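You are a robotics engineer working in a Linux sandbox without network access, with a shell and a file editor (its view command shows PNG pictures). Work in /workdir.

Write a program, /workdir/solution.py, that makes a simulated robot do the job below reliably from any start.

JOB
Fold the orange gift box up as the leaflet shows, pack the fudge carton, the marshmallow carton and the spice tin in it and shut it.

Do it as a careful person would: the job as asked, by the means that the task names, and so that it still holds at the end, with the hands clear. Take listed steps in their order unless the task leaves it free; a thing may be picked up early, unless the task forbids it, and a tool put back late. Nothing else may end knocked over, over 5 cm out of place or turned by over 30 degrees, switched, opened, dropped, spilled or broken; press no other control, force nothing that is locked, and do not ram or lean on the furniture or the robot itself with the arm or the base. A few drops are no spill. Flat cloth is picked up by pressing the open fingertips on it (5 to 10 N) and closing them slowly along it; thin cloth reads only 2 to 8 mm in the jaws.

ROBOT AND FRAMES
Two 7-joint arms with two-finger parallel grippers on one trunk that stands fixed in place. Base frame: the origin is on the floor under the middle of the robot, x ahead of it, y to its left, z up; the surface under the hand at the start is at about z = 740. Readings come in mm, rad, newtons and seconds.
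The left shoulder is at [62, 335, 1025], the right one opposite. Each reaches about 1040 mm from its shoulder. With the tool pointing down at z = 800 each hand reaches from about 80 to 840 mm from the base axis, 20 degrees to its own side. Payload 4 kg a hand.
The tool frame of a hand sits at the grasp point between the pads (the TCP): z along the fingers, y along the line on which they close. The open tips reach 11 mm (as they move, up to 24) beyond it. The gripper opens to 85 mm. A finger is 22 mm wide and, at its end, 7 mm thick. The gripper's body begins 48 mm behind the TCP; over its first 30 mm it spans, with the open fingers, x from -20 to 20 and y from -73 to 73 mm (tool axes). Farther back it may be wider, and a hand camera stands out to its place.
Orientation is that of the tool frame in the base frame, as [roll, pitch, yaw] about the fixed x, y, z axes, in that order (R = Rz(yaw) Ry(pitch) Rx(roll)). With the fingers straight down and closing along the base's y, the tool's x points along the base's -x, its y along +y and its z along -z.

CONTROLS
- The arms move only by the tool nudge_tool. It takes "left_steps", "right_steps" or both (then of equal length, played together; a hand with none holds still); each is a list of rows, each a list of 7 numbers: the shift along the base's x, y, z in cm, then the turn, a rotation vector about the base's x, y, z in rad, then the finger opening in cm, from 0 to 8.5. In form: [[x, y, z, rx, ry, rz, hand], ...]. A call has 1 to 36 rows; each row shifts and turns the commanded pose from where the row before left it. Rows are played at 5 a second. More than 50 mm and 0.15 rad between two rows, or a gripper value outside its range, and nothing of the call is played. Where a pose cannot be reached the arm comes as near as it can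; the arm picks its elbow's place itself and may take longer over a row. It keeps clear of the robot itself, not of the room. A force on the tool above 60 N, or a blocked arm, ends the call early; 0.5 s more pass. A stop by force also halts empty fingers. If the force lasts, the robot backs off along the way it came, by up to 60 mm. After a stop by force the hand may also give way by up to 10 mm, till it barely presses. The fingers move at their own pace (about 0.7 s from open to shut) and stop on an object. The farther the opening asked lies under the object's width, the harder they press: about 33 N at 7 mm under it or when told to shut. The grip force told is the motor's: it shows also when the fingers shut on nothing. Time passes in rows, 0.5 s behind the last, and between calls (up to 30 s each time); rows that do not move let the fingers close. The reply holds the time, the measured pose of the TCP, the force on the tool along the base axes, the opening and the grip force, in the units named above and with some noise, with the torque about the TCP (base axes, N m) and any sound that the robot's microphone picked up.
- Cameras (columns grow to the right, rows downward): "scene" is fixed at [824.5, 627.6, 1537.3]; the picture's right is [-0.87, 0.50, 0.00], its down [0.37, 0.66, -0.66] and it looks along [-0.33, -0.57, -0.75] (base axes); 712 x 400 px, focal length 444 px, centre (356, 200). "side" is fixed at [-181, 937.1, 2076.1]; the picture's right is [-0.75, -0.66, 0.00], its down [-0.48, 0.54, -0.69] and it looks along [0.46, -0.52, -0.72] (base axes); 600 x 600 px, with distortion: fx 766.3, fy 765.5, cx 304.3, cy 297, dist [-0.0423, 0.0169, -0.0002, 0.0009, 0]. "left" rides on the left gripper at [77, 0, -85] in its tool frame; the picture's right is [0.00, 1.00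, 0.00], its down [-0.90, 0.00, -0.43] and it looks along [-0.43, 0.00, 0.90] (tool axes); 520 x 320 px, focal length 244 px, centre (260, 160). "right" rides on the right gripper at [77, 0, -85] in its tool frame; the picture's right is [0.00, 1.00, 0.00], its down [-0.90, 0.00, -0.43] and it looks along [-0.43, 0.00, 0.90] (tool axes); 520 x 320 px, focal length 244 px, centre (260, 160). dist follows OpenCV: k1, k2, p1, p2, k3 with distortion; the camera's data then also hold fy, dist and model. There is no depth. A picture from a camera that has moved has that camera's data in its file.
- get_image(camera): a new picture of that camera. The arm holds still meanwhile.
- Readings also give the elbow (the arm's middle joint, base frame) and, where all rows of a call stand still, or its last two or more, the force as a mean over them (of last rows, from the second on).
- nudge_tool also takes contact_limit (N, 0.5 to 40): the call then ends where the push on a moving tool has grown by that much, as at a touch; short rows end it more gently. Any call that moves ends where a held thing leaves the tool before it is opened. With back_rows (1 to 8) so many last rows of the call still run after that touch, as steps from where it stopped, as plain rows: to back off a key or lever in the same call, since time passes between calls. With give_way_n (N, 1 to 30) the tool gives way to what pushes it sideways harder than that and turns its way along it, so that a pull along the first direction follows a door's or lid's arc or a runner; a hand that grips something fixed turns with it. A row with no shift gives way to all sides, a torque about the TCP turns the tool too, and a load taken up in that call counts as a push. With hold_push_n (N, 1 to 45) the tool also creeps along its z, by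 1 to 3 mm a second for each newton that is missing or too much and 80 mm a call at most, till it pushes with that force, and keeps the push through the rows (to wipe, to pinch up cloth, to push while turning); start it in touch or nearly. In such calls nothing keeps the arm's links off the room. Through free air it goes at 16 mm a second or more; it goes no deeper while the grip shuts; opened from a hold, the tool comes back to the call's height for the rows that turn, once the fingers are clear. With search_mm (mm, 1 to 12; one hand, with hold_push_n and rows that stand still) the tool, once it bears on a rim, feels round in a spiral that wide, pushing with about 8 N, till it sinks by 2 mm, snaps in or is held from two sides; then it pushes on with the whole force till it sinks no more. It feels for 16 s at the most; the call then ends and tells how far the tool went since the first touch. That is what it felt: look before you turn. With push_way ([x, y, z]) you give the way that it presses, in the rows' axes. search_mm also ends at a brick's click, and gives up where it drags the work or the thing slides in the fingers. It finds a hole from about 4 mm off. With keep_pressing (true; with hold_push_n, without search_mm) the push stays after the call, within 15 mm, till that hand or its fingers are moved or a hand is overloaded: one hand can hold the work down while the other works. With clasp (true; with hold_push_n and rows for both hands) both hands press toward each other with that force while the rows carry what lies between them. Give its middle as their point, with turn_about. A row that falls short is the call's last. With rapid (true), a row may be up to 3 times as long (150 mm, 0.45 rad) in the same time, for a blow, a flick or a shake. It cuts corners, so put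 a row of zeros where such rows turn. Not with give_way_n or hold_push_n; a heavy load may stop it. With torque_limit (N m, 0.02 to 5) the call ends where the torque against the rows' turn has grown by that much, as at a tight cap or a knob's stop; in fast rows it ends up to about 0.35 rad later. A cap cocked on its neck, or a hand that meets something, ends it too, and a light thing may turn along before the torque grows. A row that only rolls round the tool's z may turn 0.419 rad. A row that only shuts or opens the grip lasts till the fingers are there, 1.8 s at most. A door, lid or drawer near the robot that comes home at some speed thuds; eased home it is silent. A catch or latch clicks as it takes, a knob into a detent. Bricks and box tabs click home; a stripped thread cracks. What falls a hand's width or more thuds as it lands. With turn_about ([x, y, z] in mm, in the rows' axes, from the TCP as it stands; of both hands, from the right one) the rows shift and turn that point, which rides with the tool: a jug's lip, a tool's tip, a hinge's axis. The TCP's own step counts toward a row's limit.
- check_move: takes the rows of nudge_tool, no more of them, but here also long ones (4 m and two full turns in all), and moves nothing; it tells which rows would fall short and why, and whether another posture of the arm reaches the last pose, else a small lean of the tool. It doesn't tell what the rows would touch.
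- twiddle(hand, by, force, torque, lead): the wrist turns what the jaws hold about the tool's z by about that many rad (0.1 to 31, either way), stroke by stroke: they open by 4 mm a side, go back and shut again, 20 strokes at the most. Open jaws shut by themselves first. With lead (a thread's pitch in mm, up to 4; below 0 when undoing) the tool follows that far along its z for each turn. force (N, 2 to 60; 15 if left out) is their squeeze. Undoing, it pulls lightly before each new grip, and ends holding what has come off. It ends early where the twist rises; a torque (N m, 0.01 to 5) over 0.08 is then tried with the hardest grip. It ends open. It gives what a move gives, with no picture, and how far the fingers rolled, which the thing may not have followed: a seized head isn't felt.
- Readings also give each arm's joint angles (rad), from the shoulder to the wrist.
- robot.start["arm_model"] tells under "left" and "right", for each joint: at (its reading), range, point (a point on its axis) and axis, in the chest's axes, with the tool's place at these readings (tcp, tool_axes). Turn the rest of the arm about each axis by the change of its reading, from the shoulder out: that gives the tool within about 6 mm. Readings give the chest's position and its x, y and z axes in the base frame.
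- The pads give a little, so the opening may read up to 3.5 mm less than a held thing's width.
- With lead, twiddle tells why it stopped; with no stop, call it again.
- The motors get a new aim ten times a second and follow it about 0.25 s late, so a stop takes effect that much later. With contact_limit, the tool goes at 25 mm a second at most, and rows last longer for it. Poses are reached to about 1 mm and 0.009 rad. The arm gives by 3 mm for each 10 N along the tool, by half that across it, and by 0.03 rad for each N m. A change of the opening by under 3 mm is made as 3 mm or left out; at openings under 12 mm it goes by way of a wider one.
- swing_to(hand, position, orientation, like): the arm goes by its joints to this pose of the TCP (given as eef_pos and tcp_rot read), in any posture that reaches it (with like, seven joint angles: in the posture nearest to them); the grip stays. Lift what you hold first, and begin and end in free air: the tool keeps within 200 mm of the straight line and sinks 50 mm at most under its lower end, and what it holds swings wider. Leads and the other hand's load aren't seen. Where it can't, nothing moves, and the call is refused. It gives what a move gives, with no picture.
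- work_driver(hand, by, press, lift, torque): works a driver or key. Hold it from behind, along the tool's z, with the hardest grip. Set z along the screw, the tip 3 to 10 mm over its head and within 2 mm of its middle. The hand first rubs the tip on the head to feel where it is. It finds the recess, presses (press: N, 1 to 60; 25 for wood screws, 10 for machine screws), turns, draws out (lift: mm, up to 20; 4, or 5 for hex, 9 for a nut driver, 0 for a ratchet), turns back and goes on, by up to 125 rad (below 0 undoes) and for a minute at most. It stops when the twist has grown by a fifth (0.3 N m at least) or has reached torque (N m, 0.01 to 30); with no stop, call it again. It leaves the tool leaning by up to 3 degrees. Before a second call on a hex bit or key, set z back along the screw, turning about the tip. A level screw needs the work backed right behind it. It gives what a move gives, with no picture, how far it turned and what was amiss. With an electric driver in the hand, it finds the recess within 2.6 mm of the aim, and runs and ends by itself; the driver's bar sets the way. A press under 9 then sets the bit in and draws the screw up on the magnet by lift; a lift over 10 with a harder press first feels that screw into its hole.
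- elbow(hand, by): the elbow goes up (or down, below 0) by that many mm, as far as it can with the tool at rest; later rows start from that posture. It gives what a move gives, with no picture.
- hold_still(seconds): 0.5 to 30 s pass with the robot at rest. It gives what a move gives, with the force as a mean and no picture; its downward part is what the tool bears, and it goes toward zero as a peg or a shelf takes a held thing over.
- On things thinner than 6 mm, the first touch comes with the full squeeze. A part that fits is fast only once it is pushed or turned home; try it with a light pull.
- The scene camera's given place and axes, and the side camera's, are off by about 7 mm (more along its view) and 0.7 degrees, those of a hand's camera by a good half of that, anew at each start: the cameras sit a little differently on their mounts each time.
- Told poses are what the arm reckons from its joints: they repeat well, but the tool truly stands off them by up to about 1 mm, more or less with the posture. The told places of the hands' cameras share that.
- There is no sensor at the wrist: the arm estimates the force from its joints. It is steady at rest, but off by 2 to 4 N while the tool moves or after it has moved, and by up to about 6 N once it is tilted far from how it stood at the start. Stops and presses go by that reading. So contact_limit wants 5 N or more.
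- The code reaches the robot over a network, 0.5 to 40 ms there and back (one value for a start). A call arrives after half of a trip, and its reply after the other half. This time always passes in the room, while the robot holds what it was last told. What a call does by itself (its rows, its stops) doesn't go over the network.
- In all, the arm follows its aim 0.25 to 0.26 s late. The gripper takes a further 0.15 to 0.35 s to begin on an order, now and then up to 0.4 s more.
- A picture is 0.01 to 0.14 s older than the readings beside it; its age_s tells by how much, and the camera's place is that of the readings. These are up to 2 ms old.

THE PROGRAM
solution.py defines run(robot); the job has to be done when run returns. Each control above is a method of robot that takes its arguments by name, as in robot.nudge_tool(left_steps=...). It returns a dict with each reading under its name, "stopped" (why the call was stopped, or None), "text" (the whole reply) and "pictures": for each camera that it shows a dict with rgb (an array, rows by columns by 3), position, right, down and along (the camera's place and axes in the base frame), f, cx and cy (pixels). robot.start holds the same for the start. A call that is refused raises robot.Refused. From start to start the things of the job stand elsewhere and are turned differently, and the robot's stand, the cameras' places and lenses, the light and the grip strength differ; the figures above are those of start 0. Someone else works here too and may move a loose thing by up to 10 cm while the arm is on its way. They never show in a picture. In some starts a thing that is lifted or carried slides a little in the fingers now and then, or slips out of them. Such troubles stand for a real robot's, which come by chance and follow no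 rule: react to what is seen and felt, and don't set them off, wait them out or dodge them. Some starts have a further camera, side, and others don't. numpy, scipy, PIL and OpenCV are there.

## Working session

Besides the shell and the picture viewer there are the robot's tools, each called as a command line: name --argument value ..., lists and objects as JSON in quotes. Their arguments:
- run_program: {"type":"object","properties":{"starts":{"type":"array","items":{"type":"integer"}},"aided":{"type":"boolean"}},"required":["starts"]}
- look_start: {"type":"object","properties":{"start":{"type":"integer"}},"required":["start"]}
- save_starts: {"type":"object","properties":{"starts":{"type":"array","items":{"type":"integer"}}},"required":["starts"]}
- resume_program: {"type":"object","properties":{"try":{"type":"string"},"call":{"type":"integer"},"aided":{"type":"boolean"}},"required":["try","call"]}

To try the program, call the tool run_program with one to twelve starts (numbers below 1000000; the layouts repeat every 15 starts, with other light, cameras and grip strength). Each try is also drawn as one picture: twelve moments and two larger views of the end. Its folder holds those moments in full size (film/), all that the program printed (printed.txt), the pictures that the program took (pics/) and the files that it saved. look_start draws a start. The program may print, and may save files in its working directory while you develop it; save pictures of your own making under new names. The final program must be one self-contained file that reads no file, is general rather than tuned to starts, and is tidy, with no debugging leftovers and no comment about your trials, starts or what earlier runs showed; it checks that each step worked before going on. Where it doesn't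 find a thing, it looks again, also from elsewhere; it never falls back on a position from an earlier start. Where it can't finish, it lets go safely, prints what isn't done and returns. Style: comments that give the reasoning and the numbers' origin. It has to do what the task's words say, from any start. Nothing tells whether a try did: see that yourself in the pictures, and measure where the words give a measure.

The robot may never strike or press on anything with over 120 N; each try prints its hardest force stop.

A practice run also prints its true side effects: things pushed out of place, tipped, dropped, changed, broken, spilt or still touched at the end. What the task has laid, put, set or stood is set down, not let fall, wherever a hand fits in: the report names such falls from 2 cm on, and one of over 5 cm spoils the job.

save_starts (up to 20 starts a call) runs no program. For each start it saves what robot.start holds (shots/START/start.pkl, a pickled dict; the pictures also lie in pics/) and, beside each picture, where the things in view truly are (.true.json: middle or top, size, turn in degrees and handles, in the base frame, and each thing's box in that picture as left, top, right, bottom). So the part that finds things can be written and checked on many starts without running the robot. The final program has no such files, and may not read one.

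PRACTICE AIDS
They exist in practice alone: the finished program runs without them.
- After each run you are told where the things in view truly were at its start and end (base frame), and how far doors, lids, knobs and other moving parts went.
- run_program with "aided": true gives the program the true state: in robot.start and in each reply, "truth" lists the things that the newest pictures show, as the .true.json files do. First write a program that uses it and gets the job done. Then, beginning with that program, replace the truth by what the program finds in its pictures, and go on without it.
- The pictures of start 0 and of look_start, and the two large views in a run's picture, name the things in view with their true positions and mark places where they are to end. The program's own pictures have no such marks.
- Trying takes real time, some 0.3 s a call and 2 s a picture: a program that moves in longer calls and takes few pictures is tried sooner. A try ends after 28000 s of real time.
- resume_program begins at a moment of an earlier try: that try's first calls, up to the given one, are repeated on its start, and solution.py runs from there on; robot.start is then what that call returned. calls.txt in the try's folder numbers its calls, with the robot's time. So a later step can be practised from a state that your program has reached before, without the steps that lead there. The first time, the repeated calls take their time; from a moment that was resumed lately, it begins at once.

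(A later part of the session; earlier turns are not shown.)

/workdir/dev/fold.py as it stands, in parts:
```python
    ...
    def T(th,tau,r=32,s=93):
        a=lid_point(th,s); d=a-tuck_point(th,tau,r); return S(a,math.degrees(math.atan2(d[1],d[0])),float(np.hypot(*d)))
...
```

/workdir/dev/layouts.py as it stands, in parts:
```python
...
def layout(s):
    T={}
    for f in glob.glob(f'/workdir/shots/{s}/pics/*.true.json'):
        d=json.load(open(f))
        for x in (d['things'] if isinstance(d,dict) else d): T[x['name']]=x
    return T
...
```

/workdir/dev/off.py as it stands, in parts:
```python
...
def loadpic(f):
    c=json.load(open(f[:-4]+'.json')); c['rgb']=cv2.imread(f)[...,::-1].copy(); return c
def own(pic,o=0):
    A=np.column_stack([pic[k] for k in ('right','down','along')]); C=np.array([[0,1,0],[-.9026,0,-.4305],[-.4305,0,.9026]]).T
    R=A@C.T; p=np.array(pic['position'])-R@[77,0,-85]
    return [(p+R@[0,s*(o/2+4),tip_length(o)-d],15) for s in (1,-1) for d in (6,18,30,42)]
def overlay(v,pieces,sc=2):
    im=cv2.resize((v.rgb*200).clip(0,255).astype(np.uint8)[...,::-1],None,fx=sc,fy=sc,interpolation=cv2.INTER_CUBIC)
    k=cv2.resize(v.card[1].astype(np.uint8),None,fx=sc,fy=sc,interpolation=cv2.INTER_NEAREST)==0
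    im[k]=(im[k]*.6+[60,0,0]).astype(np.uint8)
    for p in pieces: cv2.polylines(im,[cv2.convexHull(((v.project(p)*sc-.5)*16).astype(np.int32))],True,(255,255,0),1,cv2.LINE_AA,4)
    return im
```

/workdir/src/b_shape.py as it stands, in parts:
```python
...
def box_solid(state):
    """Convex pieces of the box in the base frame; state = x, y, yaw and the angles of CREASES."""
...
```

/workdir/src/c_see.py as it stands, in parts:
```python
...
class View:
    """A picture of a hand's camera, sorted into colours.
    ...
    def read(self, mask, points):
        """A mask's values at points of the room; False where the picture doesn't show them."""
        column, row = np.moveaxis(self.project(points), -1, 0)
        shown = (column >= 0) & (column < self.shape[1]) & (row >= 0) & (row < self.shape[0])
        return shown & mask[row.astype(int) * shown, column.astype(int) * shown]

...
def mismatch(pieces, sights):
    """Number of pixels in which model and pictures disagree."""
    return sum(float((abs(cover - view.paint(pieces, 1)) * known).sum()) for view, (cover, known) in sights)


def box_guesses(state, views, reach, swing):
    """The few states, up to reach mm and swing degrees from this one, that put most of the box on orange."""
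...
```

```bash
cd /workdir; cat src/c_see.py; cat dev/off.py dev/t4.py
```

```text
# ---------------------------------------------------------------------------------------------
# Seeing. A shape is found by moving its model until its outline covers its colour in the pictures.

def square(size):
    return np.ones((size, size), np.uint8)


def grown(mask, pixels):
    return cv2.dilate(mask.astype(np.uint8), square(2 * pixels + 1)) > 0


class Eye:
    """What is learnt about a hand's camera: its colour cast and how it sits on its mount."""

    def __init__(self):
        self.white = None
        self.mount = np.zeros(6)   # shift (mm) and turn (degrees) in the camera's own axes


class View:
    """A picture of a hand's camera, sorted into colours.
    hidden: balls (centre, radius) that cover those parts of the robot that are not black."""

    def __init__(self, picture, eye, hidden=()):
        self.eye, self.f, self.centre = eye, picture["f"], np.array([picture["cx"], picture["cy"]])
        self.told_place = np.array(picture["position"], float)
        self.told_axes = np.column_stack([picture[k] for k in ("right", "down", "along")])
        rgb = np.asarray(picture["rgb"], np.float32) + 2      # the 2 keeps ratios sane in black
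        self.shape = rgb.shape[:2]
        if eye.white is None:      # the first picture shows mostly bare table, which is grey
            pale = rgb[(rgb.min(2) > 0.6 * rgb.max(2)) & (rgb.max(2) > 90)]
            eye.white = np.median(pale, axis=0)
        self.rgb = rgb / eye.white
        red, green, blue = cv2.GaussianBlur(self.rgb, (0, 0), 0.7).transpose(2, 0, 1)
        # Against the table's grey, (green + blue) / red is under 1.0 on the card, in light and in
        # shade, and over 1.16 on the wooden floor, which is the nearest colour in the room.
        self.orange = (green + blue < 1.08 * red) & (green > 1.15 * blue) & (red > 0.12)
        self.green = (green > 1.25 * red) & (green > 1.12 * blue) & (green > 0.12)
        self.purple = (blue > 1.4 * green) & (red > 1.1 * green) & (blue > 0.15)
        self.black = (np.maximum(red, np.maximum(green, blue)) < 0.33) & ~(self.orange | self.green | self.purple)
        self.wood = (green + blue < 1.65 * red) & (green > 1.1 * blue) & ~(self.orange | self.black | self.green)
        self.bare = (green + blue > 1.7 * red) & (abs(green - blue) < 0.2 * green) & (red > 0.4) & ~self.green
        self.robot = np.zeros(self.shape, np.uint8)
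        for point, radius in hidden:
            depth = (point - self.told_place) @ self.told_axes[:, 2]
            if depth > radius:
                ring = point + radius * BALL
                cv2.fillConvexPoly(self.robot, cv2.convexHull(self.project(ring).astype(np.int32)), 1)
        self.robot = self.robot > 0
        self.card = self.cover(self.orange), ~grown(self.black | self.green | self.purple | self.robot, 2)

    def cover(self, mask):
        """The share of each pixel that the thing covers, from how its colour mixes with the
        background's along the mask's border. It places an outline to a fraction of a pixel."""
        inner, outer = ~grown(~mask, 1), ~grown(mask, 2)
        counts = [cv2.blur(part.astype(np.float32), (9, 9)) for part in (inner, outer)]
        thing, ground = (cv2.blur(self.rgb * part[..., None], (9, 9)) / (count[..., None] + 1e-6)
                         for part, count in zip((inner, outer), counts))
        share = ((self.rgb - ground) * (thing - ground)).sum(2) / (((thing - ground) ** 2).sum(2) + 1e-6)
        mixed = ~inner & ~outer & (np.minimum(*counts) > 0.03)
        return np.where(mixed, share.clip(0, 1), mask).astype(np.float32)

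    def camera(self):
        mount = self.eye.mount
        return (self.told_place + self.told_axes @ mount[:3],
                self.told_axes @ Rotation.from_rotvec(mount[3:], degrees=True).as_matrix())

    def project(self, points):
        place, axes = self.camera()
        seen = (points - place) @ axes
        return (self.centre + self.f * seen[..., :2] / np.maximum(seen[..., 2:], 10)).clip(-4000, 4000)

    def read(self, mask, points):
        """A mask's values at points of the room; False where the picture doesn't show them."""
        column, row = np.moveaxis(self.project(points), -1, 0)
        shown = (column >= 0) & (column < self.shape[1]) & (row >= 0) & (row < self.shape[0])
        return shown & mask[row.astype(int) * shown, column.astype(int) * shown]

    def ground(self, pixels, height=0.0):
        """Where the rays of these pixels meet a level plane that high over the table."""
        place, axes = self.camera()
        pixels = np.asarray(pixels, float)
        rays = np.concatenate([(pixels - self.centre) / self.f, np.ones_like(pixels[..., :1])], -1) @ axes.T
        return place + rays * (TABLE + height - place[2]) / np.minimum(rays[..., 2:], -1e-3)

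    def paint(self, pieces, fine=4):
        """The picture that convex pieces would give, drawn fine times as sharp and averaged."""
        height, width = self.shape
        canvas = np.zeros((int(height * fine), int(width * fine)), np.uint8)
        for piece in pieces:
            corners = ((self.project(piece) * fine - 0.5) * 16).astype(np.int32)
            cv2.fillConvexPoly(canvas, cv2.convexHull(corners), 255, shift=4)
        if fine > 1:
            canvas = cv2.resize(canvas, (width, height), interpolation=cv2.INTER_AREA)
        return canvas.astype(np.float32) / 255


BALL = np.array([np.divide(d, norm(d)) for d in itertools.product((-1, 0, 1), repeat=3) if any(d)])


def sample(image, pixels):
    pixels = (pixels - 0.5).astype(np.float32)
    return cv2.remap(image, pixels[..., 0], pixels[..., 1], cv2.INTER_LINEAR)


def outline_errors(view, target, pieces, reach):
    """Points every 5 pixels round the model's outline, and how far outside each the real one lies.
    Gives: the two corners that a point lies between, its share of the way, its normal, its error."""
    (cover, known), painted = target, view.paint(pieces)
    corners, first, edges = view.project(np.vstack(pieces)), 0, []
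    for piece in pieces:
        ring = first + cv2.convexHull(corners[first:first + len(piece)].astype(np.float32), returnPoints=False)[:, 0]
        first += len(piece)
        for a, b in zip(ring, np.roll(ring, -1)):
            count = min(round(norm(corners[b] - corners[a]) / 5), 150)
            edges += [(a, b, (k + 0.5) / count) for k in range(count)]
    a, b, share = (np.array(column) for column in zip(*edges or [(0, 1, 0.5)]))
    along = corners[b] - corners[a]
    points = corners[a] + share[:, None] * along
    normals = along[:, ::-1] * (1, -1) / np.linalg.norm(along, axis=1, keepdims=True).clip(1e-6)
    known = known.astype(np.float32)
    keep = (sample(painted, (points + 2 * normals)[:, None])[:, 0] < 0.2) & (sample(known, points[:, None])[:, 0] > 0.9)
    across = points[:, None] + np.arange(-reach, reach + 1)[:, None] * normals[:, None]
    errors = sample((cover - painted) * known, across).sum(1)
    return a[keep], b[keep], share[keep, None], normals[keep], errors[keep]


def fit(solid, expected, spread, sights, start=None, eyes=(), reaches=(14, 14, 14, 7, 7, 7, 3, 3, 3, 3)):
    """Gauss-Newton fit of a shape's state to (view, target) pairs, held loosely to what is expected.
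    The mounts of the eyes named are fitted along with it; the task puts their error at about
    4 mm and 0.4 degrees. Gives the state, its standard errors and the share of the outline that fits."""
    size = len(expected)
    expected = np.concatenate([expected, np.zeros(6 * len(eyes))])
    spread = np.concatenate([spread, np.tile([3, 3, 5, 0.3, 0.3, 0.3], len(eyes))])
    state = np.concatenate([expected[:size] if start is None else start, *(eye.mount for eye in eyes)])
    free = np.flatnonzero(spread)

    def place(values):
        for eye, mount in zip(eyes, values[size:].reshape(-1, 6)):
            eye.mount = mount
        pieces = solid(values[:size])
        corners = np.vstack(pieces)
        return pieces, [view.project(corners) for view, _ in sights]

    for reach in reaches:
        moved = [place(state + 0.01 * np.eye(len(state))[k])[1] for k in free]
        pieces, pixels = place(state)
        rows, errors = [], []
        for k, (view, target) in enumerate(sights):
            slope = np.stack([(m[k] - pixels[k]) / 0.01 for m in moved], -1)
            a, b, share, normals, error = outline_errors(view, target, pieces, reach)
            rows.append(np.einsum("ni,nij->nj", normals, slope[a] + share[..., None] * (slope[b] - slope[a])))
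            errors.append(error)
        rows, errors = np.vstack(rows), np.concatenate(errors)
        weight = 1 / (1 + (errors / (0.35 * reach)) ** 2) / (reach / 3) ** 2   # outliers count little
        matrix = rows.T * weight @ rows + np.diag(spread[free] ** -2.0)
        state[free] += np.linalg.solve(matrix, rows.T @ (weight * errors) + (expected - state)[free] / spread[free] ** 2)
    place(state)
    doubt = np.zeros(len(state))
    doubt[free] = np.sqrt(np.diag(np.linalg.inv(matrix)))
    return state[:size], doubt[:size], float((abs(errors) < 1.5).sum() / max(len(errors), 1))


def mismatch(pieces, sights):
    """Number of pixels in which model and pictures disagree."""
    return sum(float((abs(cover - view.paint(pieces, 1)) * known).sum()) for view, (cover, known) in sights)


def box_guesses(state, views, reach, swing):
    """The few states, up to reach mm and swing degrees from this one, that put most of the box on orange."""
    pieces = box_solid([0, 0, 0, *state[3:]])
    points = np.vstack([piece.mean(0) + share * (piece[::2] - piece.mean(0)) for piece in pieces
                        if np.ptp(piece, axis=0).max() > 40 for share in (0.5, 0.9)])
    steps = np.arange(-reach, reach + 1, 15)
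    shifts = np.array([(state[0] + x, state[1] + y, 0) for x in steps for y in steps])
    guesses = []
    for yaw in state[2] + np.arange(-swing, swing + 1, 7.5):
        spots = shifts[:, None] + points @ rot(Z, yaw).T
        score = sum(view.read(view.orange, spots).sum(1) - 2 * view.read(view.card[1] & ~view.orange, spots).sum(1)
                    for view in views)
        guesses.append((score.max(), np.array([*shifts[score.argmax(), :2], yaw, *state[3:]])))
    return [guess for _, guess in sorted(guesses, key=lambda pair: -pair[0])[:4]]


def table_edge(views, y):
    """The table's near edge, as a frame on it at y: the line with floor before it and table behind."""
    across, ahead = np.meshgrid(np.arange(-300, 301, 6.0), np.arange(200, 700, 1.0))
    best = 0, None
    for yaw in np.arange(-96, -83.9, 0.5):
        spots = np.stack([ahead + across * cos(yaw), y + across * sin(yaw), 0 * ahead + TABLE], -1)
        votes = 0
        for view in views:
            floor, table = (view.read(mask & ~view.robot, spots) for mask in (view.wood, view.bare))
            votes = votes + sum((floor[8 - k:-8 - k] & table[8 + k:len(table) - 8 + k]).sum(1) for k in (2, 4, 8))
        if votes.max() > best[0]:
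            best = votes.max(), Frame(ahead[8 + votes.argmax(), 0], y, yaw)
    return best[1] if best[0] > 100 else None


def item_sightings(item, view, base, allowed):
    """Every blob of the item's colour and about its size, as (how well its outline fits, place, way it lies).
    base(point) is the height of what lies under a point; allowed(point) says where to look at all."""
    mask = getattr(view, item.colour)
    count, labels, boxes, centres = cv2.connectedComponentsWithStats((mask | view.robot).astype(np.uint8))
    sightings = []
    for label in range(1, count):
        blob, middle = labels == label, view.ground(centres[label], 20)
        pixel = norm(middle - view.told_place) / view.f                # mm to a pixel there
        if not allowed(middle) or not 700 < boxes[label, 4] * pixel ** 2 < 12000 or (blob & view.robot).any():
            continue
        # Print and glare leave holes in the colour, but all three things are convex.
        hull = cv2.fillConvexPoly(np.zeros(view.shape, np.uint8), cv2.convexHull(cv2.findNonZero(blob.astype(np.uint8))), 1) > 0
        if item.colour == "black" and (hull & view.orange).sum() < 0.005 * hull.sum():
            continue                                                   # the fudge is lettered in orange
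        if hull[[0, -1]].any() or hull[:, [0, -1]].any():
            continue
        sights = [(view, (hull.astype(np.float32), np.ones(view.shape, bool)))]
        for handicap, lie in zip((0, 0.04), item.ways_to_lie()):
            def solid(place, lie=lie):
                return item_solid(place, *lie)
            guess = min(([*middle[:2], yaw, base(middle)] for yaw in range(0, 180, 15)),
                        key=lambda place: mismatch(solid(place), sights))
            place = fit(solid, guess, [30, 30, 0 if lie[1] else 30, 0], sights, reaches=(7, 7, 4, 4, 3))[0]
            sightings.append((1 - mismatch(solid(place), sights) / hull.sum() - handicap, place, lie))
    return sightings

import glob,json,pickle,time,sys
exec(''.join(open(f).read() for f in sorted(glob.glob('/workdir/src/[abc]_*.py'))))
np.set_printoptions(precision=2,suppress=True,linewidth=200)
def loadpic(f):
    c=json.load(open(f[:-4]+'.json')); c['rgb']=cv2.imread(f)[...,::-1].copy(); return c
def own(pic,o=0):
    A=np.column_stack([pic[k] for k in ('right','down','along')]); C=np.array([[0,1,0],[-.9026,0,-.4305],[-.4305,0,.9026]]).T
    R=A@C.T; p=np.array(pic['position'])-R@[77,0,-85]
    return [(p+R@[0,s*(o/2+4),tip_length(o)-d],15) for s in (1,-1) for d in (6,18,30,42)]
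def overlay(v,pieces,sc=2):
    im=cv2.resize((v.rgb*200).clip(0,255).astype(np.uint8)[...,::-1],None,fx=sc,fy=sc,interpolation=cv2.INTER_CUBIC)
    k=cv2.resize(v.card[1].astype(np.uint8),None,fx=sc,fy=sc,interpolation=cv2.INTER_NEAREST)==0
    im[k]=(im[k]*.6+[60,0,0]).astype(np.uint8)
    for p in pieces: cv2.polylines(im,[cv2.convexHull(((v.project(p)*sc-.5)*16).astype(np.int32))],True,(255,255,0),1,cv2.LINE_AA,4)
    return im
exec(open('/workdir/dev/off.py').read())
sys.path.insert(0,'dev'); from layouts import *
ITEMS=[Item('fudge carton','black',(70,42,30)),Item('marshmallow carton','green',(60,42,32)),Item('spice tin','purple',(49,49,32),True)]
for d in sorted(glob.glob('runs/03[78]*')):
    n=int(d.split('start')[1]); T=layout(n%15); b=T['orange gift box']
    eyes={'left':Eye(),'right':Eye()}; vs=[]
    for f in sorted(glob.glob(d+'/pics/0[01][1-9]_*.png')+glob.glob(d+'/pics/010_*.png')):
        p=loadpic(f); vs.append(View(p,eyes[f.split('_')[-1][:-4]],own(p)))
    t=time.time(); sights=[(v,v.card) for v in vs]; sp=np.r_[50,50,20,np.zeros(len(CREASES))]
    G=box_guesses(np.r_[560,0,0,np.zeros(len(CREASES))],vs[:4],240,180); t1=time.time()
    x=min((fit(box_solid,g,sp,sights,reaches=(14,)*4)[0] for g in G),key=lambda s:mismatch(box_solid(s),sights))
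    s,e,q=fit(box_solid,x,sp,sights,eyes=list(eyes.values())); t2=time.time()
    E=table_edge(vs,-30); t3=time.time()
    print(n,(s[:2]-b['centre'][:2]).round(1),round(wrap(s[2]-b['yaw']),1),round(q,2),'edge',E and (E.origin[0],E.yaw),XE[n%15],'t %.1f %.1f %.1f'%(t1-t,t2-t1,t3-t2))
    for it in ITEMS:
        S=sorted([x for v in vs for x in item_sightings(it,v,lambda p:0,lambda p:XE[n%15]<p[0]<XE[n%15]+520 and abs(p[1])<650)],key=lambda x:-x[0])
        print('    ',it.name[:5],[(round(q,2),*(p[:2]-T[it.name]['centre'][:2]).round().astype(int).tolist(),round(wrap(p[2]-T[it.name]['yaw'],180)),l[0][1]) for q,p,l in S[:4]])
```

```bash
cd /workdir; cat dev/core.py; cat dev/mk.sh
```

```text
import math, time, pickle, re
import numpy as np
import cv2
from scipy.spatial.transform import Rotation as Rot
np.set_printoptions(precision=1, suppress=True, linewidth=200)
TABLE=740.
HANDS={1:'right',-1:'left'}
U,V,Z=np.eye(3)
def unit(v):
    v=np.asarray(v,float); return v/np.linalg.norm(v)
def rot(axis,deg): return Rot.from_rotvec(unit(axis)*np.radians(deg)).as_matrix()
def sin(d): return math.sin(math.radians(d))
def cos(d): return math.cos(math.radians(d))
def tiplen(o): return 24-(math.sqrt(57**2-6**2)-math.sqrt(57**2-(o/2-6)**2))
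def attitude(cam=180,out=0,near=0):
    """right hand, box axes: camera toward azimuth cam (0 = +v, 90 = inward, 180 = front); body leaning out / toward the robot"""
    return rot(U,near)@rot(V,out)@rot(Z,cam)@np.column_stack([V,U,-Z])
class Frame:
    def __init__(s,x,y,yaw): s.c=np.array([x,y,TABLE],float); s.yaw=yaw; s.B=rot(Z,yaw)
    def world(s,p): return s.c+s.B@np.asarray(p,float)
    def local(s,p): return (np.asarray(p,float)-s.c)@s.B
    def pose(s,side,tip,R,o=0,finger=0):
        """finger: +1/-1 = the pad tip on the tool's +y/-y side is put at tip"""
        p=np.asarray(tip,float)-R@np.array([0,finger*o/2,tiplen(o)])
        M=np.diag([side,1.,1.])
        return s.world(M@p), s.B@M@R@np.diag([1.,side,1.]), o
def odd(rep):
    return [l for l in rep['text'].split('\n') if l.strip() and not any(l.startswith(k) for k in ('t:','left_','right_','chest','left joints','right joints','stops so far'))]
class Rig:
    def __init__(s,robot):
        s.r=robot; s.last=robot.start; s.cmd={}; s.truth={}; s.n=0
        s.note(robot.start); s.n=0
        for h in HANDS:
            s.sync(h); s.cmd[h][2]=s.last[HANDS[h]+'_opening']
    def note(s,rep):
        s.n+=1
        if 'left_eef_pos' in rep: s.last=rep
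        if rep.get('truth'):
            t=rep['truth']; t=t['things'] if isinstance(t,dict) else t
            for x in t: s.truth[x['name'].replace('orange gift box ','')]=dict(x,n=s.n)
        return rep
    def pose(s,h):
        return np.array(s.last[HANDS[h]+'_eef_pos'],float), Rot.from_euler('xyz',s.last[HANDS[h]+'_tcp_rot']).as_matrix()
    def force(s,h): return np.array(s.last[HANDS[h]+'_force'])
    def opening(s,h): return s.last[HANDS[h]+'_opening']
    def sync(s,h):
        p,R=s.pose(h); s.cmd[h]=[p,R,s.cmd[h][2] if h in s.cmd else 85.]
    def go(s,paths,step=45.,turn=0.14,**kw):
        """paths: {side: [(p,R,open[,step])...]}"""
        paths={h:(w if isinstance(w,list) else [w]) for h,w in paths.items()}
        n=max(len(w) for w in paths.values())
        rows={h:[] for h in paths}; cur={h:list(s.cmd[h]) for h in paths}; st={h:[] for h in paths}
        for i in range(n):
            tg={}; m=1
            for h,w in paths.items():
                w=w[min(i,len(w)-1)]; t=[c if a is None else a for a,c in zip(w,cur[h])]; t[0]=np.asarray(t[0],float)
                rv=Rot.from_matrix(t[1]@cur[h][1].T).as_rotvec(); tg[h]=(t,rv)
                m=max(m,math.ceil(np.linalg.norm(t[0]-cur[h][0])/(w[3] if len(w)>3 else step)-1e-6),math.ceil(np.linalg.norm(rv)/turn-1e-6))
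            for h,(t,rv) in tg.items():
                for k in range(m):
                    o=cur[h][2]+(t[2]-cur[h][2])*(k+1)/m
                    rows[h].append([*map(float,(t[0]-cur[h][0])/m/10),*map(float,rv/m),float(min(8.5,max(0,o/10)))])
                    st[h].append([cur[h][0]+(t[0]-cur[h][0])*(k+1)/m,Rot.from_rotvec(rv*(k+1)/m).as_matrix()@cur[h][1],o])
                cur[h]=t
        todo=[{h:st[h][k] for h in paths} for k in range(len(st[next(iter(paths))]))]
        held={h:list(s.cmd[h]) for h in HANDS if h not in paths}
        while todo:
            part=todo[:36]; args={}
            for h in part[0]:
                c=s.cmd[h]; args[HANDS[h]+'_steps']=r=[]
                for w in part:
                    w=w[h]; d=(w[0]-c[0]); rv=Rot.from_matrix(w[1]@c[1].T).as_rotvec()
                    d=d/max(1,np.linalg.norm(d)/49.5); rv=rv/max(1,np.linalg.norm(rv)/.149)
                    r.append([*map(float,d/10),*map(float,rv),float(min(8.5,max(0,w[2]/10)))]); c=[c[0]+d,Rot.from_rotvec(rv).as_matrix()@c[1],w[2]]
                s.cmd[h]=c
            rep=s.note(s.r.nudge_tool(**args,**kw))
            if odd(rep): print('  TEXT',odd(rep))
            assert 'short by' not in rep['text']
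            if rep['stopped']:
                for h in HANDS: s.sync(h)
                if 'left the tool' not in rep['stopped']:
                    assert 'passed its limit' not in rep['stopped']
                    return rep
                k=int(re.search(r'row (\d+)',rep['stopped']).group(1))
                todo=[{**w,**held} for w in todo[k-1:]]
            else: todo=todo[36:]
        if 'hold_push_n' in kw or 'give_way_n' in kw:
            for h in paths: s.sync(h)
        return rep
    def free(s,h):
        if np.linalg.norm(s.pose(h)[0]-s.cmd[h][0])>2.5: s.sync(h)
    def grip(s,h,o): return s.go({h:(None,None,o)})
    def wait(s,t):
        rep=s.note(s.r.hold_still(seconds=t))
        if odd(rep): print('  TEXT',odd(rep))
    def pic(s,cam):
        rep=s.note(s.r.get_image(camera=cam)); return rep['pictures'][cam]
    def show(s,tag=''):
        b=s.truth['orange gift box']; F=s.box()
        o=f"#{s.n} {tag} t={s.last['t']:.1f} box {b['centre']} {b['yaw']} {b['tilt']}"
        for h in (-1,1):
            p,R=s.pose(h)
            o+=f" | {HANDS[h][0]} e{(p-s.cmd[h][0])@F.B} F{s.force(h)@F.B} o{s.opening(h):.1f} j7 {s.last[HANDS[h]+'_joint angles'][6]:.1f}"
        if hasattr(s,'ref') and (np.linalg.norm(F.c-s.ref.c)>15 or b['tilt']>6): print(o); s.pic('side'); raise SystemExit('box moved')
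        print(o); print('     ',' '.join(f"{''.join(w[0] for w in k.split()) if ' ' in k else k}={v['now']:.0f}" for k,v in sorted(s.truth.items()) if 'now' in v and v['n']==s.n))
    def box(s):
        b=s.truth['orange gift box']; return Frame(*b['centre'][:2],b['yaw'])
def slow(w,step): return (*w[:3],step)
def shifted(w,d): return (w[0]+np.asarray(d,float),*w[1:3])
class Arm:
    def __init__(s,start,h):
        m=start['arm_model'][HANDS[h]]
        C=np.array(start['chest axes'],float).T; c=np.array(start['chest position'],float)
        s.q0=np.array(m['at']); s.rng=np.array(m['range'])
        s.pt=np.array(m['point'])@C.T+c; s.ax=np.array([unit(C@a) for a in np.array(m['axis'])])
        s.p0=C@np.array(m['tcp'])+c; s.R0=C@np.array(m['tool_axes']).T
    def fk(s,q):
        Rs=Rot.from_rotvec(s.ax*(q-s.q0)[:,None]).as_matrix()
        R=np.eye(3); t=np.zeros(3); P=[];A=[]
        for Ri,pt,ax in zip(Rs,s.pt,s.ax):
            P.append(R@pt+t);A.append(R@ax)
            t=t+R@(pt-Ri@pt); R=R@Ri
        return R@s.p0+t,R@s.R0,np.array(P),np.array(A)
    def ik(s,p,R,q,it=80):
        q=np.array(q,float)
        for i in range(it):
            pp,RR,P,A=s.fk(q)
            e=np.r_[(p-pp)/300,Rot.from_matrix(R@RR.T).as_rotvec()]
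            J=np.vstack([np.cross(A,pp-P).T/300,A.T])
            d=J.T@np.linalg.solve(J@J.T+1e-3*np.eye(6),e)
            q=np.clip(q+d/max(1,np.abs(d).max()/.3),s.rng[:,0]+.03,s.rng[:,1]-.03)
        return q,np.linalg.norm(e[:3])*300,np.linalg.norm(e[3:])
def swing(g,h,w):
    like,e,_=Arm(g.r.start,h).ik(w[0],w[1],[0.2,.5,0,1.5,0,1.2,0])
    print('swing',h,like.round(2).tolist(),round(e,1))
    g.note(g.r.swing_to(hand=HANDS[h],position=[float(x) for x in w[0]],orientation=[float(x) for x in Rot.from_matrix(w[1]).as_euler('xyz')],like=[float(x) for x in like]))
    g.cmd[h][:2]=w[:2]
def offset(g,h,e): g.cmd[h][0]=g.cmd[h][0]-rot(Z,-90)@np.array(e,float)
#!/bin/bash
cd /workdir/dev; cat core.py fold.py $1 > ../solution.py; python -m py_compile ../solution.py
```

```bash
cd /workdir; cat dev/fold.py; for m in 1 2 3 4 5 6; do echo "--- m$m"; cat dev/m$m.py; done; cat dev/layouts.py
```

```text
def pins(g,box,goals):
    R=attitude(0); P=lambda F,u,v,z: {h:F.pose(h,(u,v,z),R) for h in HANDS}
    def both(ws,**k): return g.go({h:[w[h] for w in ws] for h in HANDS},**k)
    both([P(box,150,138,70),P(box,150,138,8)]); both([P(box,148,137,-.3),P(box,128,129,-.3),P(box,121,127,-.3)],step=8); g.show('pinned')
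    both([P(F,121,127,-.3) for F in goals],step=20,turn=.08); g.show('moved')
    both([P(goals[-1],130,130,1),P(goals[-1],135,132,15),P(goals[-1],160,100,110)],step=30)
def pull(g,h,box,goal):
    P=lambda F,v,z: F.pose(h,(0,v,z),attitude(180),85)
    g.go({h:[P(box,-30,70),P(box,-40,10),slow(P(box,-51,8),6),slow(P(goal,-51,8),15)]}); g.show('pulled')
def front_wall(g,box,lean=35):
    RL=attitude(180,30,-20)
    hold=lambda z,d=0: box.pose(-1,(-20-d,15-d,z),RL)
    def at(v,z,l): return box.pose(1,(42,v,z),attitude(-90,0,l),85,1)
    g.go({-1:[box.pose(-1,(140,60,120),attitude(90)),box.pose(-1,(120,40,110),RL)],1:[box.pose(1,(150,-60,130),attitude(-90),85)]})
    g.go({-1:[hold(40),hold(12),slow(hold(-6,2),5)],1:[at(-135,40,lean),at(-130,-12,lean),at(-130,-12,lean)]}); g.show('held')
    def edge(a,l,pre=2.5,d=12):
        return at(-61.5-(57.8-pre)*cos(a)+d*sin(l),1.5+(57.8-pre)*sin(a)-d*cos(l),l)
    def tip(a,l=35,r=47): return at(-61.5-r*cos(a)-1.5*sin(a),1.5+r*sin(a)-1.5*cos(a),l)
    g.go({1:[slow(edge(0,lean),6)]+[edge(a,lean) for a in (8,16,25,35,45)]}); g.show('hooked')
    g.go({1:[tip(a,lean+(35-lean)*(a-60)/78) for a in np.linspace(60,138,7)]}); g.show('over')
    g.wait(4)
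    g.go({1:[tip(a) for a in (120,100,80,65)]+[at(-100,90,20)]}); g.show('front done')
def back_wall(g,box,ve):
    RL=attitude(90,20,0)
    def rock(t,z):
        T=rot(U,t); e=np.array([0,ve,0.]); return box.pose(-1,e+T@(np.array([-40,-4,z])-e),T@RL,56)
    def under(a,u,out,n,r=135):
        return box.pose(1,(u,61.5+r*cos(a)+n*sin(a),1.5+r*sin(a)-n*cos(a)),attitude(90,out))
    g.go({-1:[box.pose(-1,(0,-10,30),attitude(180),56),box.pose(-1,(-20,-4,85),attitude(180),56),rock(0,85),rock(0,14)],1:[box.pose(1,(190,150,130),attitude(45,20)),box.pose(1,(165,196,80),attitude(90,62)),box.pose(1,(165,196,50),attitude(90,62)),box.pose(1,(165,196,14),attitude(90,62))]}); g.show('beside wing')
    g.go({-1:[slow(rock(0,0),5),rock(7,0),rock(14,0)]}); g.show('tilted')
    g.go({1:[slow(box.pose(1,(100,196,14),attitude(90,62)),20)]}); g.show('under'); g.pic('scene')
    g.go({-1:[rock(7,-2),rock(0,-5),rock(-2,-7)]}); g.show('held')
    g.go({1:[under(a,u,o,n) for a,u,o,n in ((15,97,62,10),(25,90,70,12),(35,85,75,12),(45,85,75,12))]}); g.show('half'); g.pic('scene')
    g.go({1:[under(a,85,75,13) for a in np.linspace(55,88,4)]}); g.show('up'); g.pic('scene')
    g.wait(3)
    g.go({1:[under(a,85,75,13) for a in (70,55,40)]+[under(35,200,70,13),box.pose(1,(230,160,130),attitude(45,35)),box.pose(1,(230,140,120),attitude(-45,35))]}); g.show('released'); g.pic('scene')
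def ear_pinch(g,h,box,v,a0,a1,a2,lam=37):
    R0=rot(V,lam)@attitude(-90)
    def P(a,o,back=0):
        T=rot(U,a-90); return box.pose(h,np.array([0,v,1.5])+T@(np.array([126,0,27.])-back*R0[:,2]),T@R0,o)
    g.go({h:[P(a0,45,60),P(a0,45)]}); g.show('at ear'); g.grip(h,0); g.show('pinched')
    g.go({-h:[shifted(g.cmd[-h],(0,0,25)),box.pose(-h,(0,0,100),attitude(90,20)),box.pose(-h,(230,-20,130),attitude(160,25))]}); g.show('free')
    g.go({h:[P(a,0) for a in np.linspace(a0,a1,12)]}); g.show('over'); g.pic('scene'); g.pic('left')
    g.wait(4)
    g.go({h:[P(a,0) for a in np.linspace(a1,a2,7)]}); g.show('back'); g.grip(h,35); g.go({h:P(a2,35,60)}); g.show('let go')
def hold_floor(g,h,box,u=40,v=0):
    R=attitude(175,15); P=lambda z,u=u: box.pose(h,(u,v,z),R)
    g.go({h:[P(100,u+30),P(80),P(16),slow(P(-7),5)]})
def leave_floor(g,h,box):
    g.go({h:[shifted(g.cmd[h],(0,0,20)),shifted(g.cmd[h],(0,0,95)),box.pose(h,(200,-10,110),attitude(175,35))]})
def ears(g,h,box,walls):
    R=attitude(175,40)
    for end,wall in ((-1,walls[0]),(1,walls[1])):
        z=24; hinge=61.5+z/math.tan(math.radians(wall))
        def P(a,r=41,z=z):
            n=1.5+11*abs(cos(a))+5*abs(sin(a))
            return box.pose(h,(95+r*cos(a)+n*sin(a),end*(hinge-r*sin(a)+n*cos(a)),z),R)
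        g.go({h:[box.pose(h,(185,end*80,z+10),R),P(-12,70),P(-12)]})
        g.go({h:[P(a) for a in np.linspace(0,162,10)]}); g.show('ear over')
        g.wait(3)
        g.go({h:[P(a) for a in (145,128,110,92,75)]+[box.pose(h,(180,end*20,z+10),R)]}); g.show('ear done')
def on_ears(g,h,box):
    R=attitude(90); P=lambda z,o: box.pose(h,(96,0,z),R,o)
    g.go({h:[shifted(g.cmd[h],(0,0,25)),shifted(g.cmd[h],(0,0,90)),P(90,85),P(70,85),slow(P(53,85),4)]}); g.show('on ears')
def press_ears(g,h,box):
    R=attitude(90); P=lambda z,o: box.pose(h,(96,0,z),R,o)
    g.go({h:[P(53-19*k/6,85-58*k/6) for k in range(1,7)]}); g.show('ears down')
def leave_ears(g,h,box):
    g.go({h:[box.pose(h,(96,0,55),attitude(90),27),box.pose(h,(110,0,110),attitude(90),27)]})
def press_fold(g,h,box,u=95,v=-33):
    R=attitude(180,55); P=lambda u,z: box.pose(h,(u,v,z),R)
    D=lambda z: slow(P(-u+(68-z)*.12,z),4)
    g.go({h:[P(60,120),P(-50,95),P(-u,80),D(56)]}); g.show('on fold')
    g.grip(-h,16); g.show('loose'); clicks=0
    for z in (51,46,41):
        rep=g.go({h:D(z)}); g.show('press %d'%z)
    g.go({h:[D(68),P(-u,80),P(0,120)]})
INNER=1 if attitude(180)[0,1]<0 else -1
def roller(box,h,tip,out,o,v=0): return box.pose(h,(tip[0],v,tip[1]),attitude(180,out),o,INNER)
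def arc(a,r=100,n=9): return (98.2+r*cos(a)+n*sin(a),1.5+r*sin(a)-n*cos(a))
def two(box,h,a,b,v=0):
    d=np.subtract(a,b); return roller(box,h,a,math.degrees(math.atan2(d[1],-d[0])),float(np.hypot(*d)),v)
def outer_wall(g,h,box,ve):
    P=lambda *a: roller(box,h,*a); v=ve-21
    g.go({h:[P((250,40),55,0,v),P((245,-27),55,0,v),P((204,-27),55,0,v)]}); g.show('under side')
    g.go({h:[P(arc(-8,105),55,0,v),P(arc(5,104),55,0,v),P(arc(20,102),55,0,v),P(arc(35),57,0,-20),P(arc(50,97),58,20,-5),P(arc(65,95),60,40)]}); g.show('side 65')
    g.go({h:[two(box,h,(110,93),(130,52)),two(box,h,(90,91),(112,51))]}); g.show('side a'); g.wait(1.5)
    g.go({h:[two(box,h,(110,93),(130,52)),P(arc(65,95),60,40),P(arc(50,95),60,20),P(arc(38,100),57,0)]}); g.show('eased')
def leave_outer(g,h,box):
    P=lambda *a: roller(box,h,*a)
    g.go({h:[P(arc(36,150),55,0,0),P((230,150),35,0,0)]})
def reach_outer(g,h,box):
    P=lambda *a: roller(box,h,*a)
    g.go({h:[P((230,150),35,0,0),P(arc(36,150),55,0),P(arc(36,100),57,0)]})
def upright(g,h,box):
    P=lambda *a: roller(box,h,*a); T=lambda a,b: two(box,h,a,b)
    g.go({h:[P(arc(50,97),58,20),P(arc(65,95),60,40),T((110,93),(130,52)),T((99,92),(120,51))]}); g.show('side a')
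def roll(g,h,box):
    T=lambda *a: two(box,h,*a)
    g.go({h:[T((90,91),(112,51)),T((78,87),(102,50)),T((68,78),(100,50))]}); g.show('side b')
    g.go({h:[T((64,68),(100,50)),T((62,60),(100,50))]}); g.show('side c')
    g.go({h:[T((62,52),(100,48),3),T((63,43),(100,43),6)]}); g.show('side d')
    g.go({h:[T((66,32),(100,32),10),T((68,22),(100,22),12),T((69,13),(100,13),12)]}); g.show('side e')
def squeeze(g,h):
    g.free(h); g.grip(h,0); g.show('squeezed'); g.wait(1); g.show('squeezed')
def wall_grip(box,h,v,z,o): 
    p,R,_=box.pose(h,(95,v,z),attitude(180),10); return p,R,o
def pinch_wall(g,h,box,v,z=22):
    g.go({h:[wall_grip(box,h,v,95,36),wall_grip(box,h,v,z,36)]}); g.grip(h,0)
def unpinch(g,h,box,v):
    g.grip(h,32); g.go({h:wall_grip(box,h,v,100,32)})
def carry(g,h,box,goal):
    p,R=g.pose(h); T=goal.B@box.B.T
    g.go({h:(goal.world(box.local(p)),T@R,None)},step=25)
def tuck(g,h,box,hinge,lam=70):
    R0=rot(V,lam)@attitude(-90)
    def P(a,o,back=0):
        T=rot(U,a); return box.pose(h,np.array([0,hinge,179.])+T@(np.array([52,0,22.])-back*R0[:,2]),T@R0,o)
    g.go({h:[box.pose(h,(240,20,170),attitude(60,30),45),box.pose(h,(220,40,200),attitude(-30,50),45),P(0,45,110),P(0,45,60),P(0,45)]}); g.show('at tuck'); g.pic(HANDS[h]); g.grip(h,0); g.show('pinched')
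    g.go({h:[P(a,0) for a in np.linspace(0,122,16)]}); g.show('tuck over'); g.pic('scene'); g.wait(2)
    g.go({h:[P(a,0) for a in np.linspace(122,72,7)]}); g.show('back'); g.grip(h,35); g.go({h:P(72,35,100)}); g.show('let go')
def wing(g,h,box,hinge,cam=0):
    R=attitude(cam,75)
    def P(a,r=39,z=132):
        n=1.5+11*abs(cos(a))+2*abs(sin(a)); lead=12*sin(min(180,a*2)) if a>0 else 0; lead-=max(0,a-90)/68*9
        return box.pose(h,(87+r*cos(a)+n*sin(a),hinge-r*sin(a)+n*cos(a)-lead,z),R)
    g.go({h:[box.pose(h,(200,hinge-10,150),R),box.pose(h,(190,hinge+25,135),R),P(-15)]}); g.show('at wing')
    g.go({h:[P(a) for a in np.linspace(0,90,7)]}); g.show('wing 90')
    g.go({h:[P(a) for a in np.linspace(105,158,5)]}); g.show('wing over'); g.pic(HANDS[h]); g.wait(3)
    g.go({h:[P(a) for a in (140,120,100,80)]+[box.pose(h,(170,10,135),R)]}); g.pic(HANDS[h]); g.show('wing done')
def home(box,h,cam=150): return box.pose(h,(260,0,130),attitude(cam,10),85)
def pick(g,h,xy,yaw,width,lean=0):
    """yaw: world direction across the jaws"""
    F=Frame(*xy,-90); cam=(h*yaw-35)%180+35; R=attitude(cam)
    away=np.array([-h*(xy[1]+335*h),xy[0]-62,0]); axis=R[:,1]*np.sign(np.cross(R[:,1],-Z)@away)
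    R=rot(axis,lean)@R
    P=lambda z,o: (*F.pose(h,(0,0,z),R,width)[:2],o)
    g.go({h:[P(100,85),P(60,85),P(14,85)]}); g.grip(h,width-8); g.show('gripped')
    g.go({h:P(100,width-8)}); g.wait(1); g.show('lifted')
def park(g,h,xy0,xy1):
    w=g.cmd[h]; d=np.r_[np.subtract(xy1,xy0),0]
    g.go({h:[shifted(w,d),shifted(w,d-[0,0,78]),slow(shifted(w,d-[0,0,86.5]),3)]}); g.grip(h,85); g.go({h:shifted(g.cmd[h],(0,0,90))})
def put(g,h,box,u0,u1,v,cam,width):
    P=lambda u,z,o=width-8: (*box.pose(h,(h*u,v,z),attitude(cam),width)[:2],o)
    g.go({h:[P(h*240,110),P(u0,110),P(u0,40),slow(P(u0,20),10),slow(P(u1,19),10),slow(P(u1,15.5),3)]}); g.show('down')
    g.grip(h,width+5); g.go({h:[P(u1,45,width+5),P(u1,110,width+5)]}); g.show('put')
def brace(g,h,box):
    R=attitude(90,82); P=lambda u,z: box.pose(h,(u,-25,z),R)
    g.go({h:[P(150,110),P(93,88),slow(P(93,62),5)]}); g.show('braced')
def lid_point(th,s,n=1.5): return np.array([61.5-s*sin(th)+n*cos(th),59.6+s*cos(th)+n*sin(th)])
def tuck_point(th,tau,r,n=1.5): return lid_point(th,119.6,0)+[-r*sin(th+tau)+n*cos(th+tau),r*cos(th+tau)+n*sin(th+tau)]
def shut(g,h,box,first=True):
    def S(rear,near,o):
        R=attitude(90,0,near); return box.pose(h,(0,*rear),R,o,1 if R[1,1]>0 else -1)
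    def T(th,tau,r=32,s=93):
        a=lid_point(th,s); d=a-tuck_point(th,tau,r); return S(a,math.degrees(math.atan2(d[1],d[0])),float(np.hypot(*d)))
    if first: g.go({h:[S((80,260),0,85),S((80,160),0,85),S(lid_point(-5,92),0,85)]}); g.show('behind lid')
    g.go({h:[S(lid_point(th,s),n,85) for th,s,n in ((10,93,-4),(20,93,-10),(30,93,-16),(38,93,-22),(45,93,-25))]}); g.show('lid 45')
    g.go({h:[S(lid_point(45,93),-25,52),S(lid_point(45,93),-25,52)]}); g.show('over tuck'); g.pic(HANDS[-h])
    g.go({h:[T(46,66),T(48,80),T(50,92),T(53,104),T(56,114),T(58,118)]}); g.show('lid 58'); g.pic(HANDS[-h])
    g.go({h:[T(62,118),T(66,116),T(70,113,30),T(74,110,28)]}); g.show('lid 72'); g.pic(HANDS[-h])
    g.go({h:[S(lid_point(75,93),12,60),S(lid_point(79,93),0,60),S(lid_point(84,93),-8,60),S(lid_point(88,93),-10,60),slow(S(lid_point(93,93),-10,60),4)]}); g.show('lid down'); g.wait(4)
    g.go({h:[S(lid_point(80,93),-10,60),S((0,200),0,60)]}); g.show('shut'); g.pic(HANDS[-h])
--- m1
def run(robot):
    g=Rig(robot); XE=437.
    g.pic('side'); g.show('start'); box=g.box()
    for h in HANDS: swing(g,h,Frame(500,0,-90).pose(h,(200,0,220),attitude(0)))
    pins(g,box,[Frame(XE+90,-30,-90)]); g.show('off')
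    front_wall(g,g.box())
    box=g.box(); goal=Frame(XE+22,-30,-90)
    g.go({-1:[shifted(g.cmd[-1],(0,0,25)),box.pose(-1,(0,10,60),attitude(180),85)],1:box.pose(1,(190,0,130),attitude(-45),0)})
    pull(g,-1,box,goal)
    back_wall(g,g.box(),-22)
    ear_pinch(g,1,g.box(),61.5,55,135,78)
--- m2
def run(robot):
    g=Rig(robot); XE=437.; g.show('resumed'); box=g.box()
    side_wall(g,-1,g.box(),True)
--- m3
def run(robot):
    g=Rig(robot); XE=437.; offset(g,-1,(0,.6,10.1)); g.show('resumed'); g.ref=box=g.box()
    on_ears(g,-1,box); upright(g,1,box)
    press_ears(g,-1,box); box=g.box()
    roll(g,1,box); del g.ref
    leave_ears(g,-1,box); g.show('left ears'); squeeze(g,1); g.ref=goal=Frame(XE+100,-30,-90)
    carry(g,1,g.box(),goal); g.show('carried')
    press_fold(g,-1,g.box()); g.grip(1,0); g.pic('left'); g.show('first done'); box=g.box()
    reach_outer(g,-1,box); upright(g,-1,box); roll(g,-1,box); del g.ref
    unpinch(g,1,box,12); g.show('unpinched'); squeeze(g,-1)
    press_fold(g,1,g.box()); g.pic('right'); g.show('second done')
--- m4
def run(robot):
    g=Rig(robot); offset(g,-1,(-.5,-.3,0)); g.pic('scene'); g.show('resumed'); g.ref=box=g.box()
    wing(g,-1,box,62); g.pic('side')
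    g.go({-1:[box.pose(-1,(200,-20,130),attitude(90,40),36),box.pose(-1,(150,-35,120),attitude(180,10),36)]})
    unpinch(g,1,box,-35); box=g.box(); pinch_wall(g,-1,box,-35,38); g.show('holds'); box=g.box()
    g.go({1:[box.pose(1,(200,-20,130),attitude(170,40))]})
    wing(g,1,box,62,170); g.pic('side'); g.show('flaps')
    unpinch(g,-1,box,-35); box=g.box(); g.go({-1:box.pose(-1,(170,-35,120),attitude(130,40))}); brace(g,-1,box)
    g.go({1:[box.pose(1,(200,20,220),attitude(90,30)),box.pose(1,(120,60,260),attitude(90,10),85)]})
    shut(g,1,g.box()); g.go({-1:[shifted(g.cmd[-1],(0,0,30)),box.pose(-1,(200,-35,120),attitude(90,60))]}); g.wait(5); g.pic('side'); g.show('end')
--- m5
def run(robot):
    g=Rig(robot); offset(g,-1,(.5,-.4,9.2)); g.pic('scene'); g.show('resumed'); g.ref=box=g.box()
    shut(g,1,g.box(),False); g.go({-1:[shifted(g.cmd[-1],(0,0,30)),box.pose(-1,(200,-35,120),attitude(90,60))]}); g.wait(5); g.pic('side'); g.show('end'); g.wait(20); g.pic('side'); g.show('end')
--- m6
def run(robot):
    g=Rig(robot); F=Frame(0,0,-90); t0=time.time()
    P=lambda h,x,y,z,cam: F.pose(h,(y,x,z),attitude(cam),0)
    for h in HANDS:
        like,e,_=Arm(g.r.start,h).ik(*P(h,470,260,320,180)[:2],[-.2,.3,-.5,1.4,.1,1.5,2.8])
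        w=P(h,470,260,320,180)
        g.note(g.r.swing_to(hand=HANDS[h],position=[float(x) for x in w[0]],orientation=[float(x) for x in Rot.from_matrix(w[1]).as_euler('xyz')],like=[float(x) for x in like]))
        g.cmd[h][:2]=w[:2]
    for ws in ([(470,260,320,180)],[(520,220,290,90),(570,170,260,0)],[(550,190,230,-90)]):
        g.go({h:[P(h,*w) for w in ws] for h in HANDS})
        for h in HANDS: g.pic(HANDS[h])
        print(g.last['t'],np.round(g.last['left_joint angles'],1),np.round(g.last['right_joint angles'],1))
    pickle.dump(g.truth,open('truth.pkl','wb')); print(time.time()-t0)
import json,glob,numpy as np
XE=[335,395,345,410,437,385,490,280,505,355,290,295,420,320,335]
def layout(s):
    T={}
    for f in glob.glob(f'/workdir/shots/{s}/pics/*.true.json'):
        d=json.load(open(f))
        for x in (d['things'] if isinstance(d,dict) else d): T[x['name']]=x
    return T
if __name__=='__main__':
    for s in range(15):
        T=layout(s); b=T['orange gift box']; c=np.array(b['centre'][:2]); a=np.radians(b['yaw']); u=np.array([np.cos(a),np.sin(a)]); v=np.array([-u[1],u[0]])
        P=sorted([c+127*v+k*121*u for k in (1,-1)],key=lambda p:p[1])
        print(s,'xe',XE[s],c,'rel',(b['yaw']+90+180)%360-180,'pins',[p.round().tolist() for p in P],'reach',round(np.linalg.norm(P[0]-[62,-335])),round(np.linalg.norm(P[1]-[62,335])),[(k[0],T[k]['centre'][:2]) for k in ('fudge carton','marshmallow carton','spice tin') if k in T], [k for k in T if 'gift' not in k and 'carton' not in k and 'spice' not in k])
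```

```bash
cd /workdir; cat > dev/t5.py <<'EOF'
exec(open('/workdir/dev/off.py').read())
sys.path.insert(0,'dev'); from layouts import *
for d in sorted(glob.glob('runs/03[78]*'))[:4]:
    n=int(d.split('start')[1]); T=layout(n%15); b=T['orange gift box']
    eyes={'left':Eye(),'right':Eye()}; vs=[]
    fs=sorted(glob.glob(d+'/pics/0[01][1-9]_*.png')+glob.glob(d+'/pics/010_*.png'))
    print(fs)
    for f in fs:
        p=loadpic(f); vs.append(View(p,eyes[f.split('_')[-1][:-4]],own(p)))
    sights=[(v,v.card) for v in vs]; sp=np.r_[50,50,20,np.zeros(len(CREASES))]
    G=box_guesses(np.r_[560,0,0,np.zeros(len(CREASES))],vs[:4],240,180)
    print(n,b['centre'],b['yaw'],[g[:3] for g in G])
    tr=np.r_[b['centre'][:2],b['yaw'],np.zeros(len(CREASES))]
    print(' truth mism',mismatch(box_solid(tr),sights),[mismatch(box_solid(g),sights) for g in G])
    ims=[overlay(v,box_solid(tr),1) for v in vs]
    cv2.imwrite('tmp_a.png',np.vstack([np.hstack(ims[i:i+2]) for i in range(0,len(ims),2)]))
EOF
python dev/t5.py
```

```text
['runs/037_start15/pics/005_right.png', 'runs/037_start15/pics/006_left.png']
15 [525.0, 51.0, 741.0] -100.0 [array([650. , 105. , 127.5]), array([605. ,   0. ,  22.5]), array([620. ,   0. ,   7.5]), array([620.,  90., 135.])]
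 truth mism 7382.41552734375 [20870.5859375, 19239.7470703125, 23196.67578125, 19029.3935546875]
['runs/037_start16/pics/005_right.png', 'runs/037_start16/pics/006_left.png']
16 [558.0, -45.0, 741.0] -115.0 [array([635., -30., 150.]), array([650. , -15. , 127.5]), array([665., -30., 120.]), array([ 605. , -135. ,    7.5])]
 truth mism 4680.906005859375 [20622.6416015625, 15860.3046875, 15166.7861328125, 16132.83447265625]
['runs/037_start17/pics/005_right.png', 'runs/037_start17/pics/006_left.png']
17 [548.0, 72.0, 741.0] 58.0 [array([ 500. ,  195. , -172.5]), array([545. , 120. ,  67.5]), array([440.,  90., -45.]), array([545.,  90.,  60.])]
 truth mism 8231.15185546875 [17332.1826171875, 15110.47802734375, 20308.0517578125, 8434.422119140625]
['runs/037_start18/pics/005_right.png', 'runs/037_start18/pics/006_left.png']
18 [619.0, 103.0, 741.0] 161.0 [array([545.,  30., -75.]), array([545. ,  45. , -82.5]), array([545. ,  45. , -67.5]), array([635. ,   0. ,  37.5])]
 truth mism 6255.97119140625 [16537.3740234375, 16324.0859375, 19881.2890625, 15914.15283203125]
```

```bash
cd /workdir; ls runs/037_start15/pics runs/038_start22/pics
```

```text
runs/037_start15/pics:
000_left.json
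000_left.png
000_right.json
000_right.png
000_scene.json
000_scene.png
000_side.json
000_side.png
005_right.json
005_right.png
006_left.json
006_left.pngls: cannot access 'runs/038_start22/pics': No such file or directory
```

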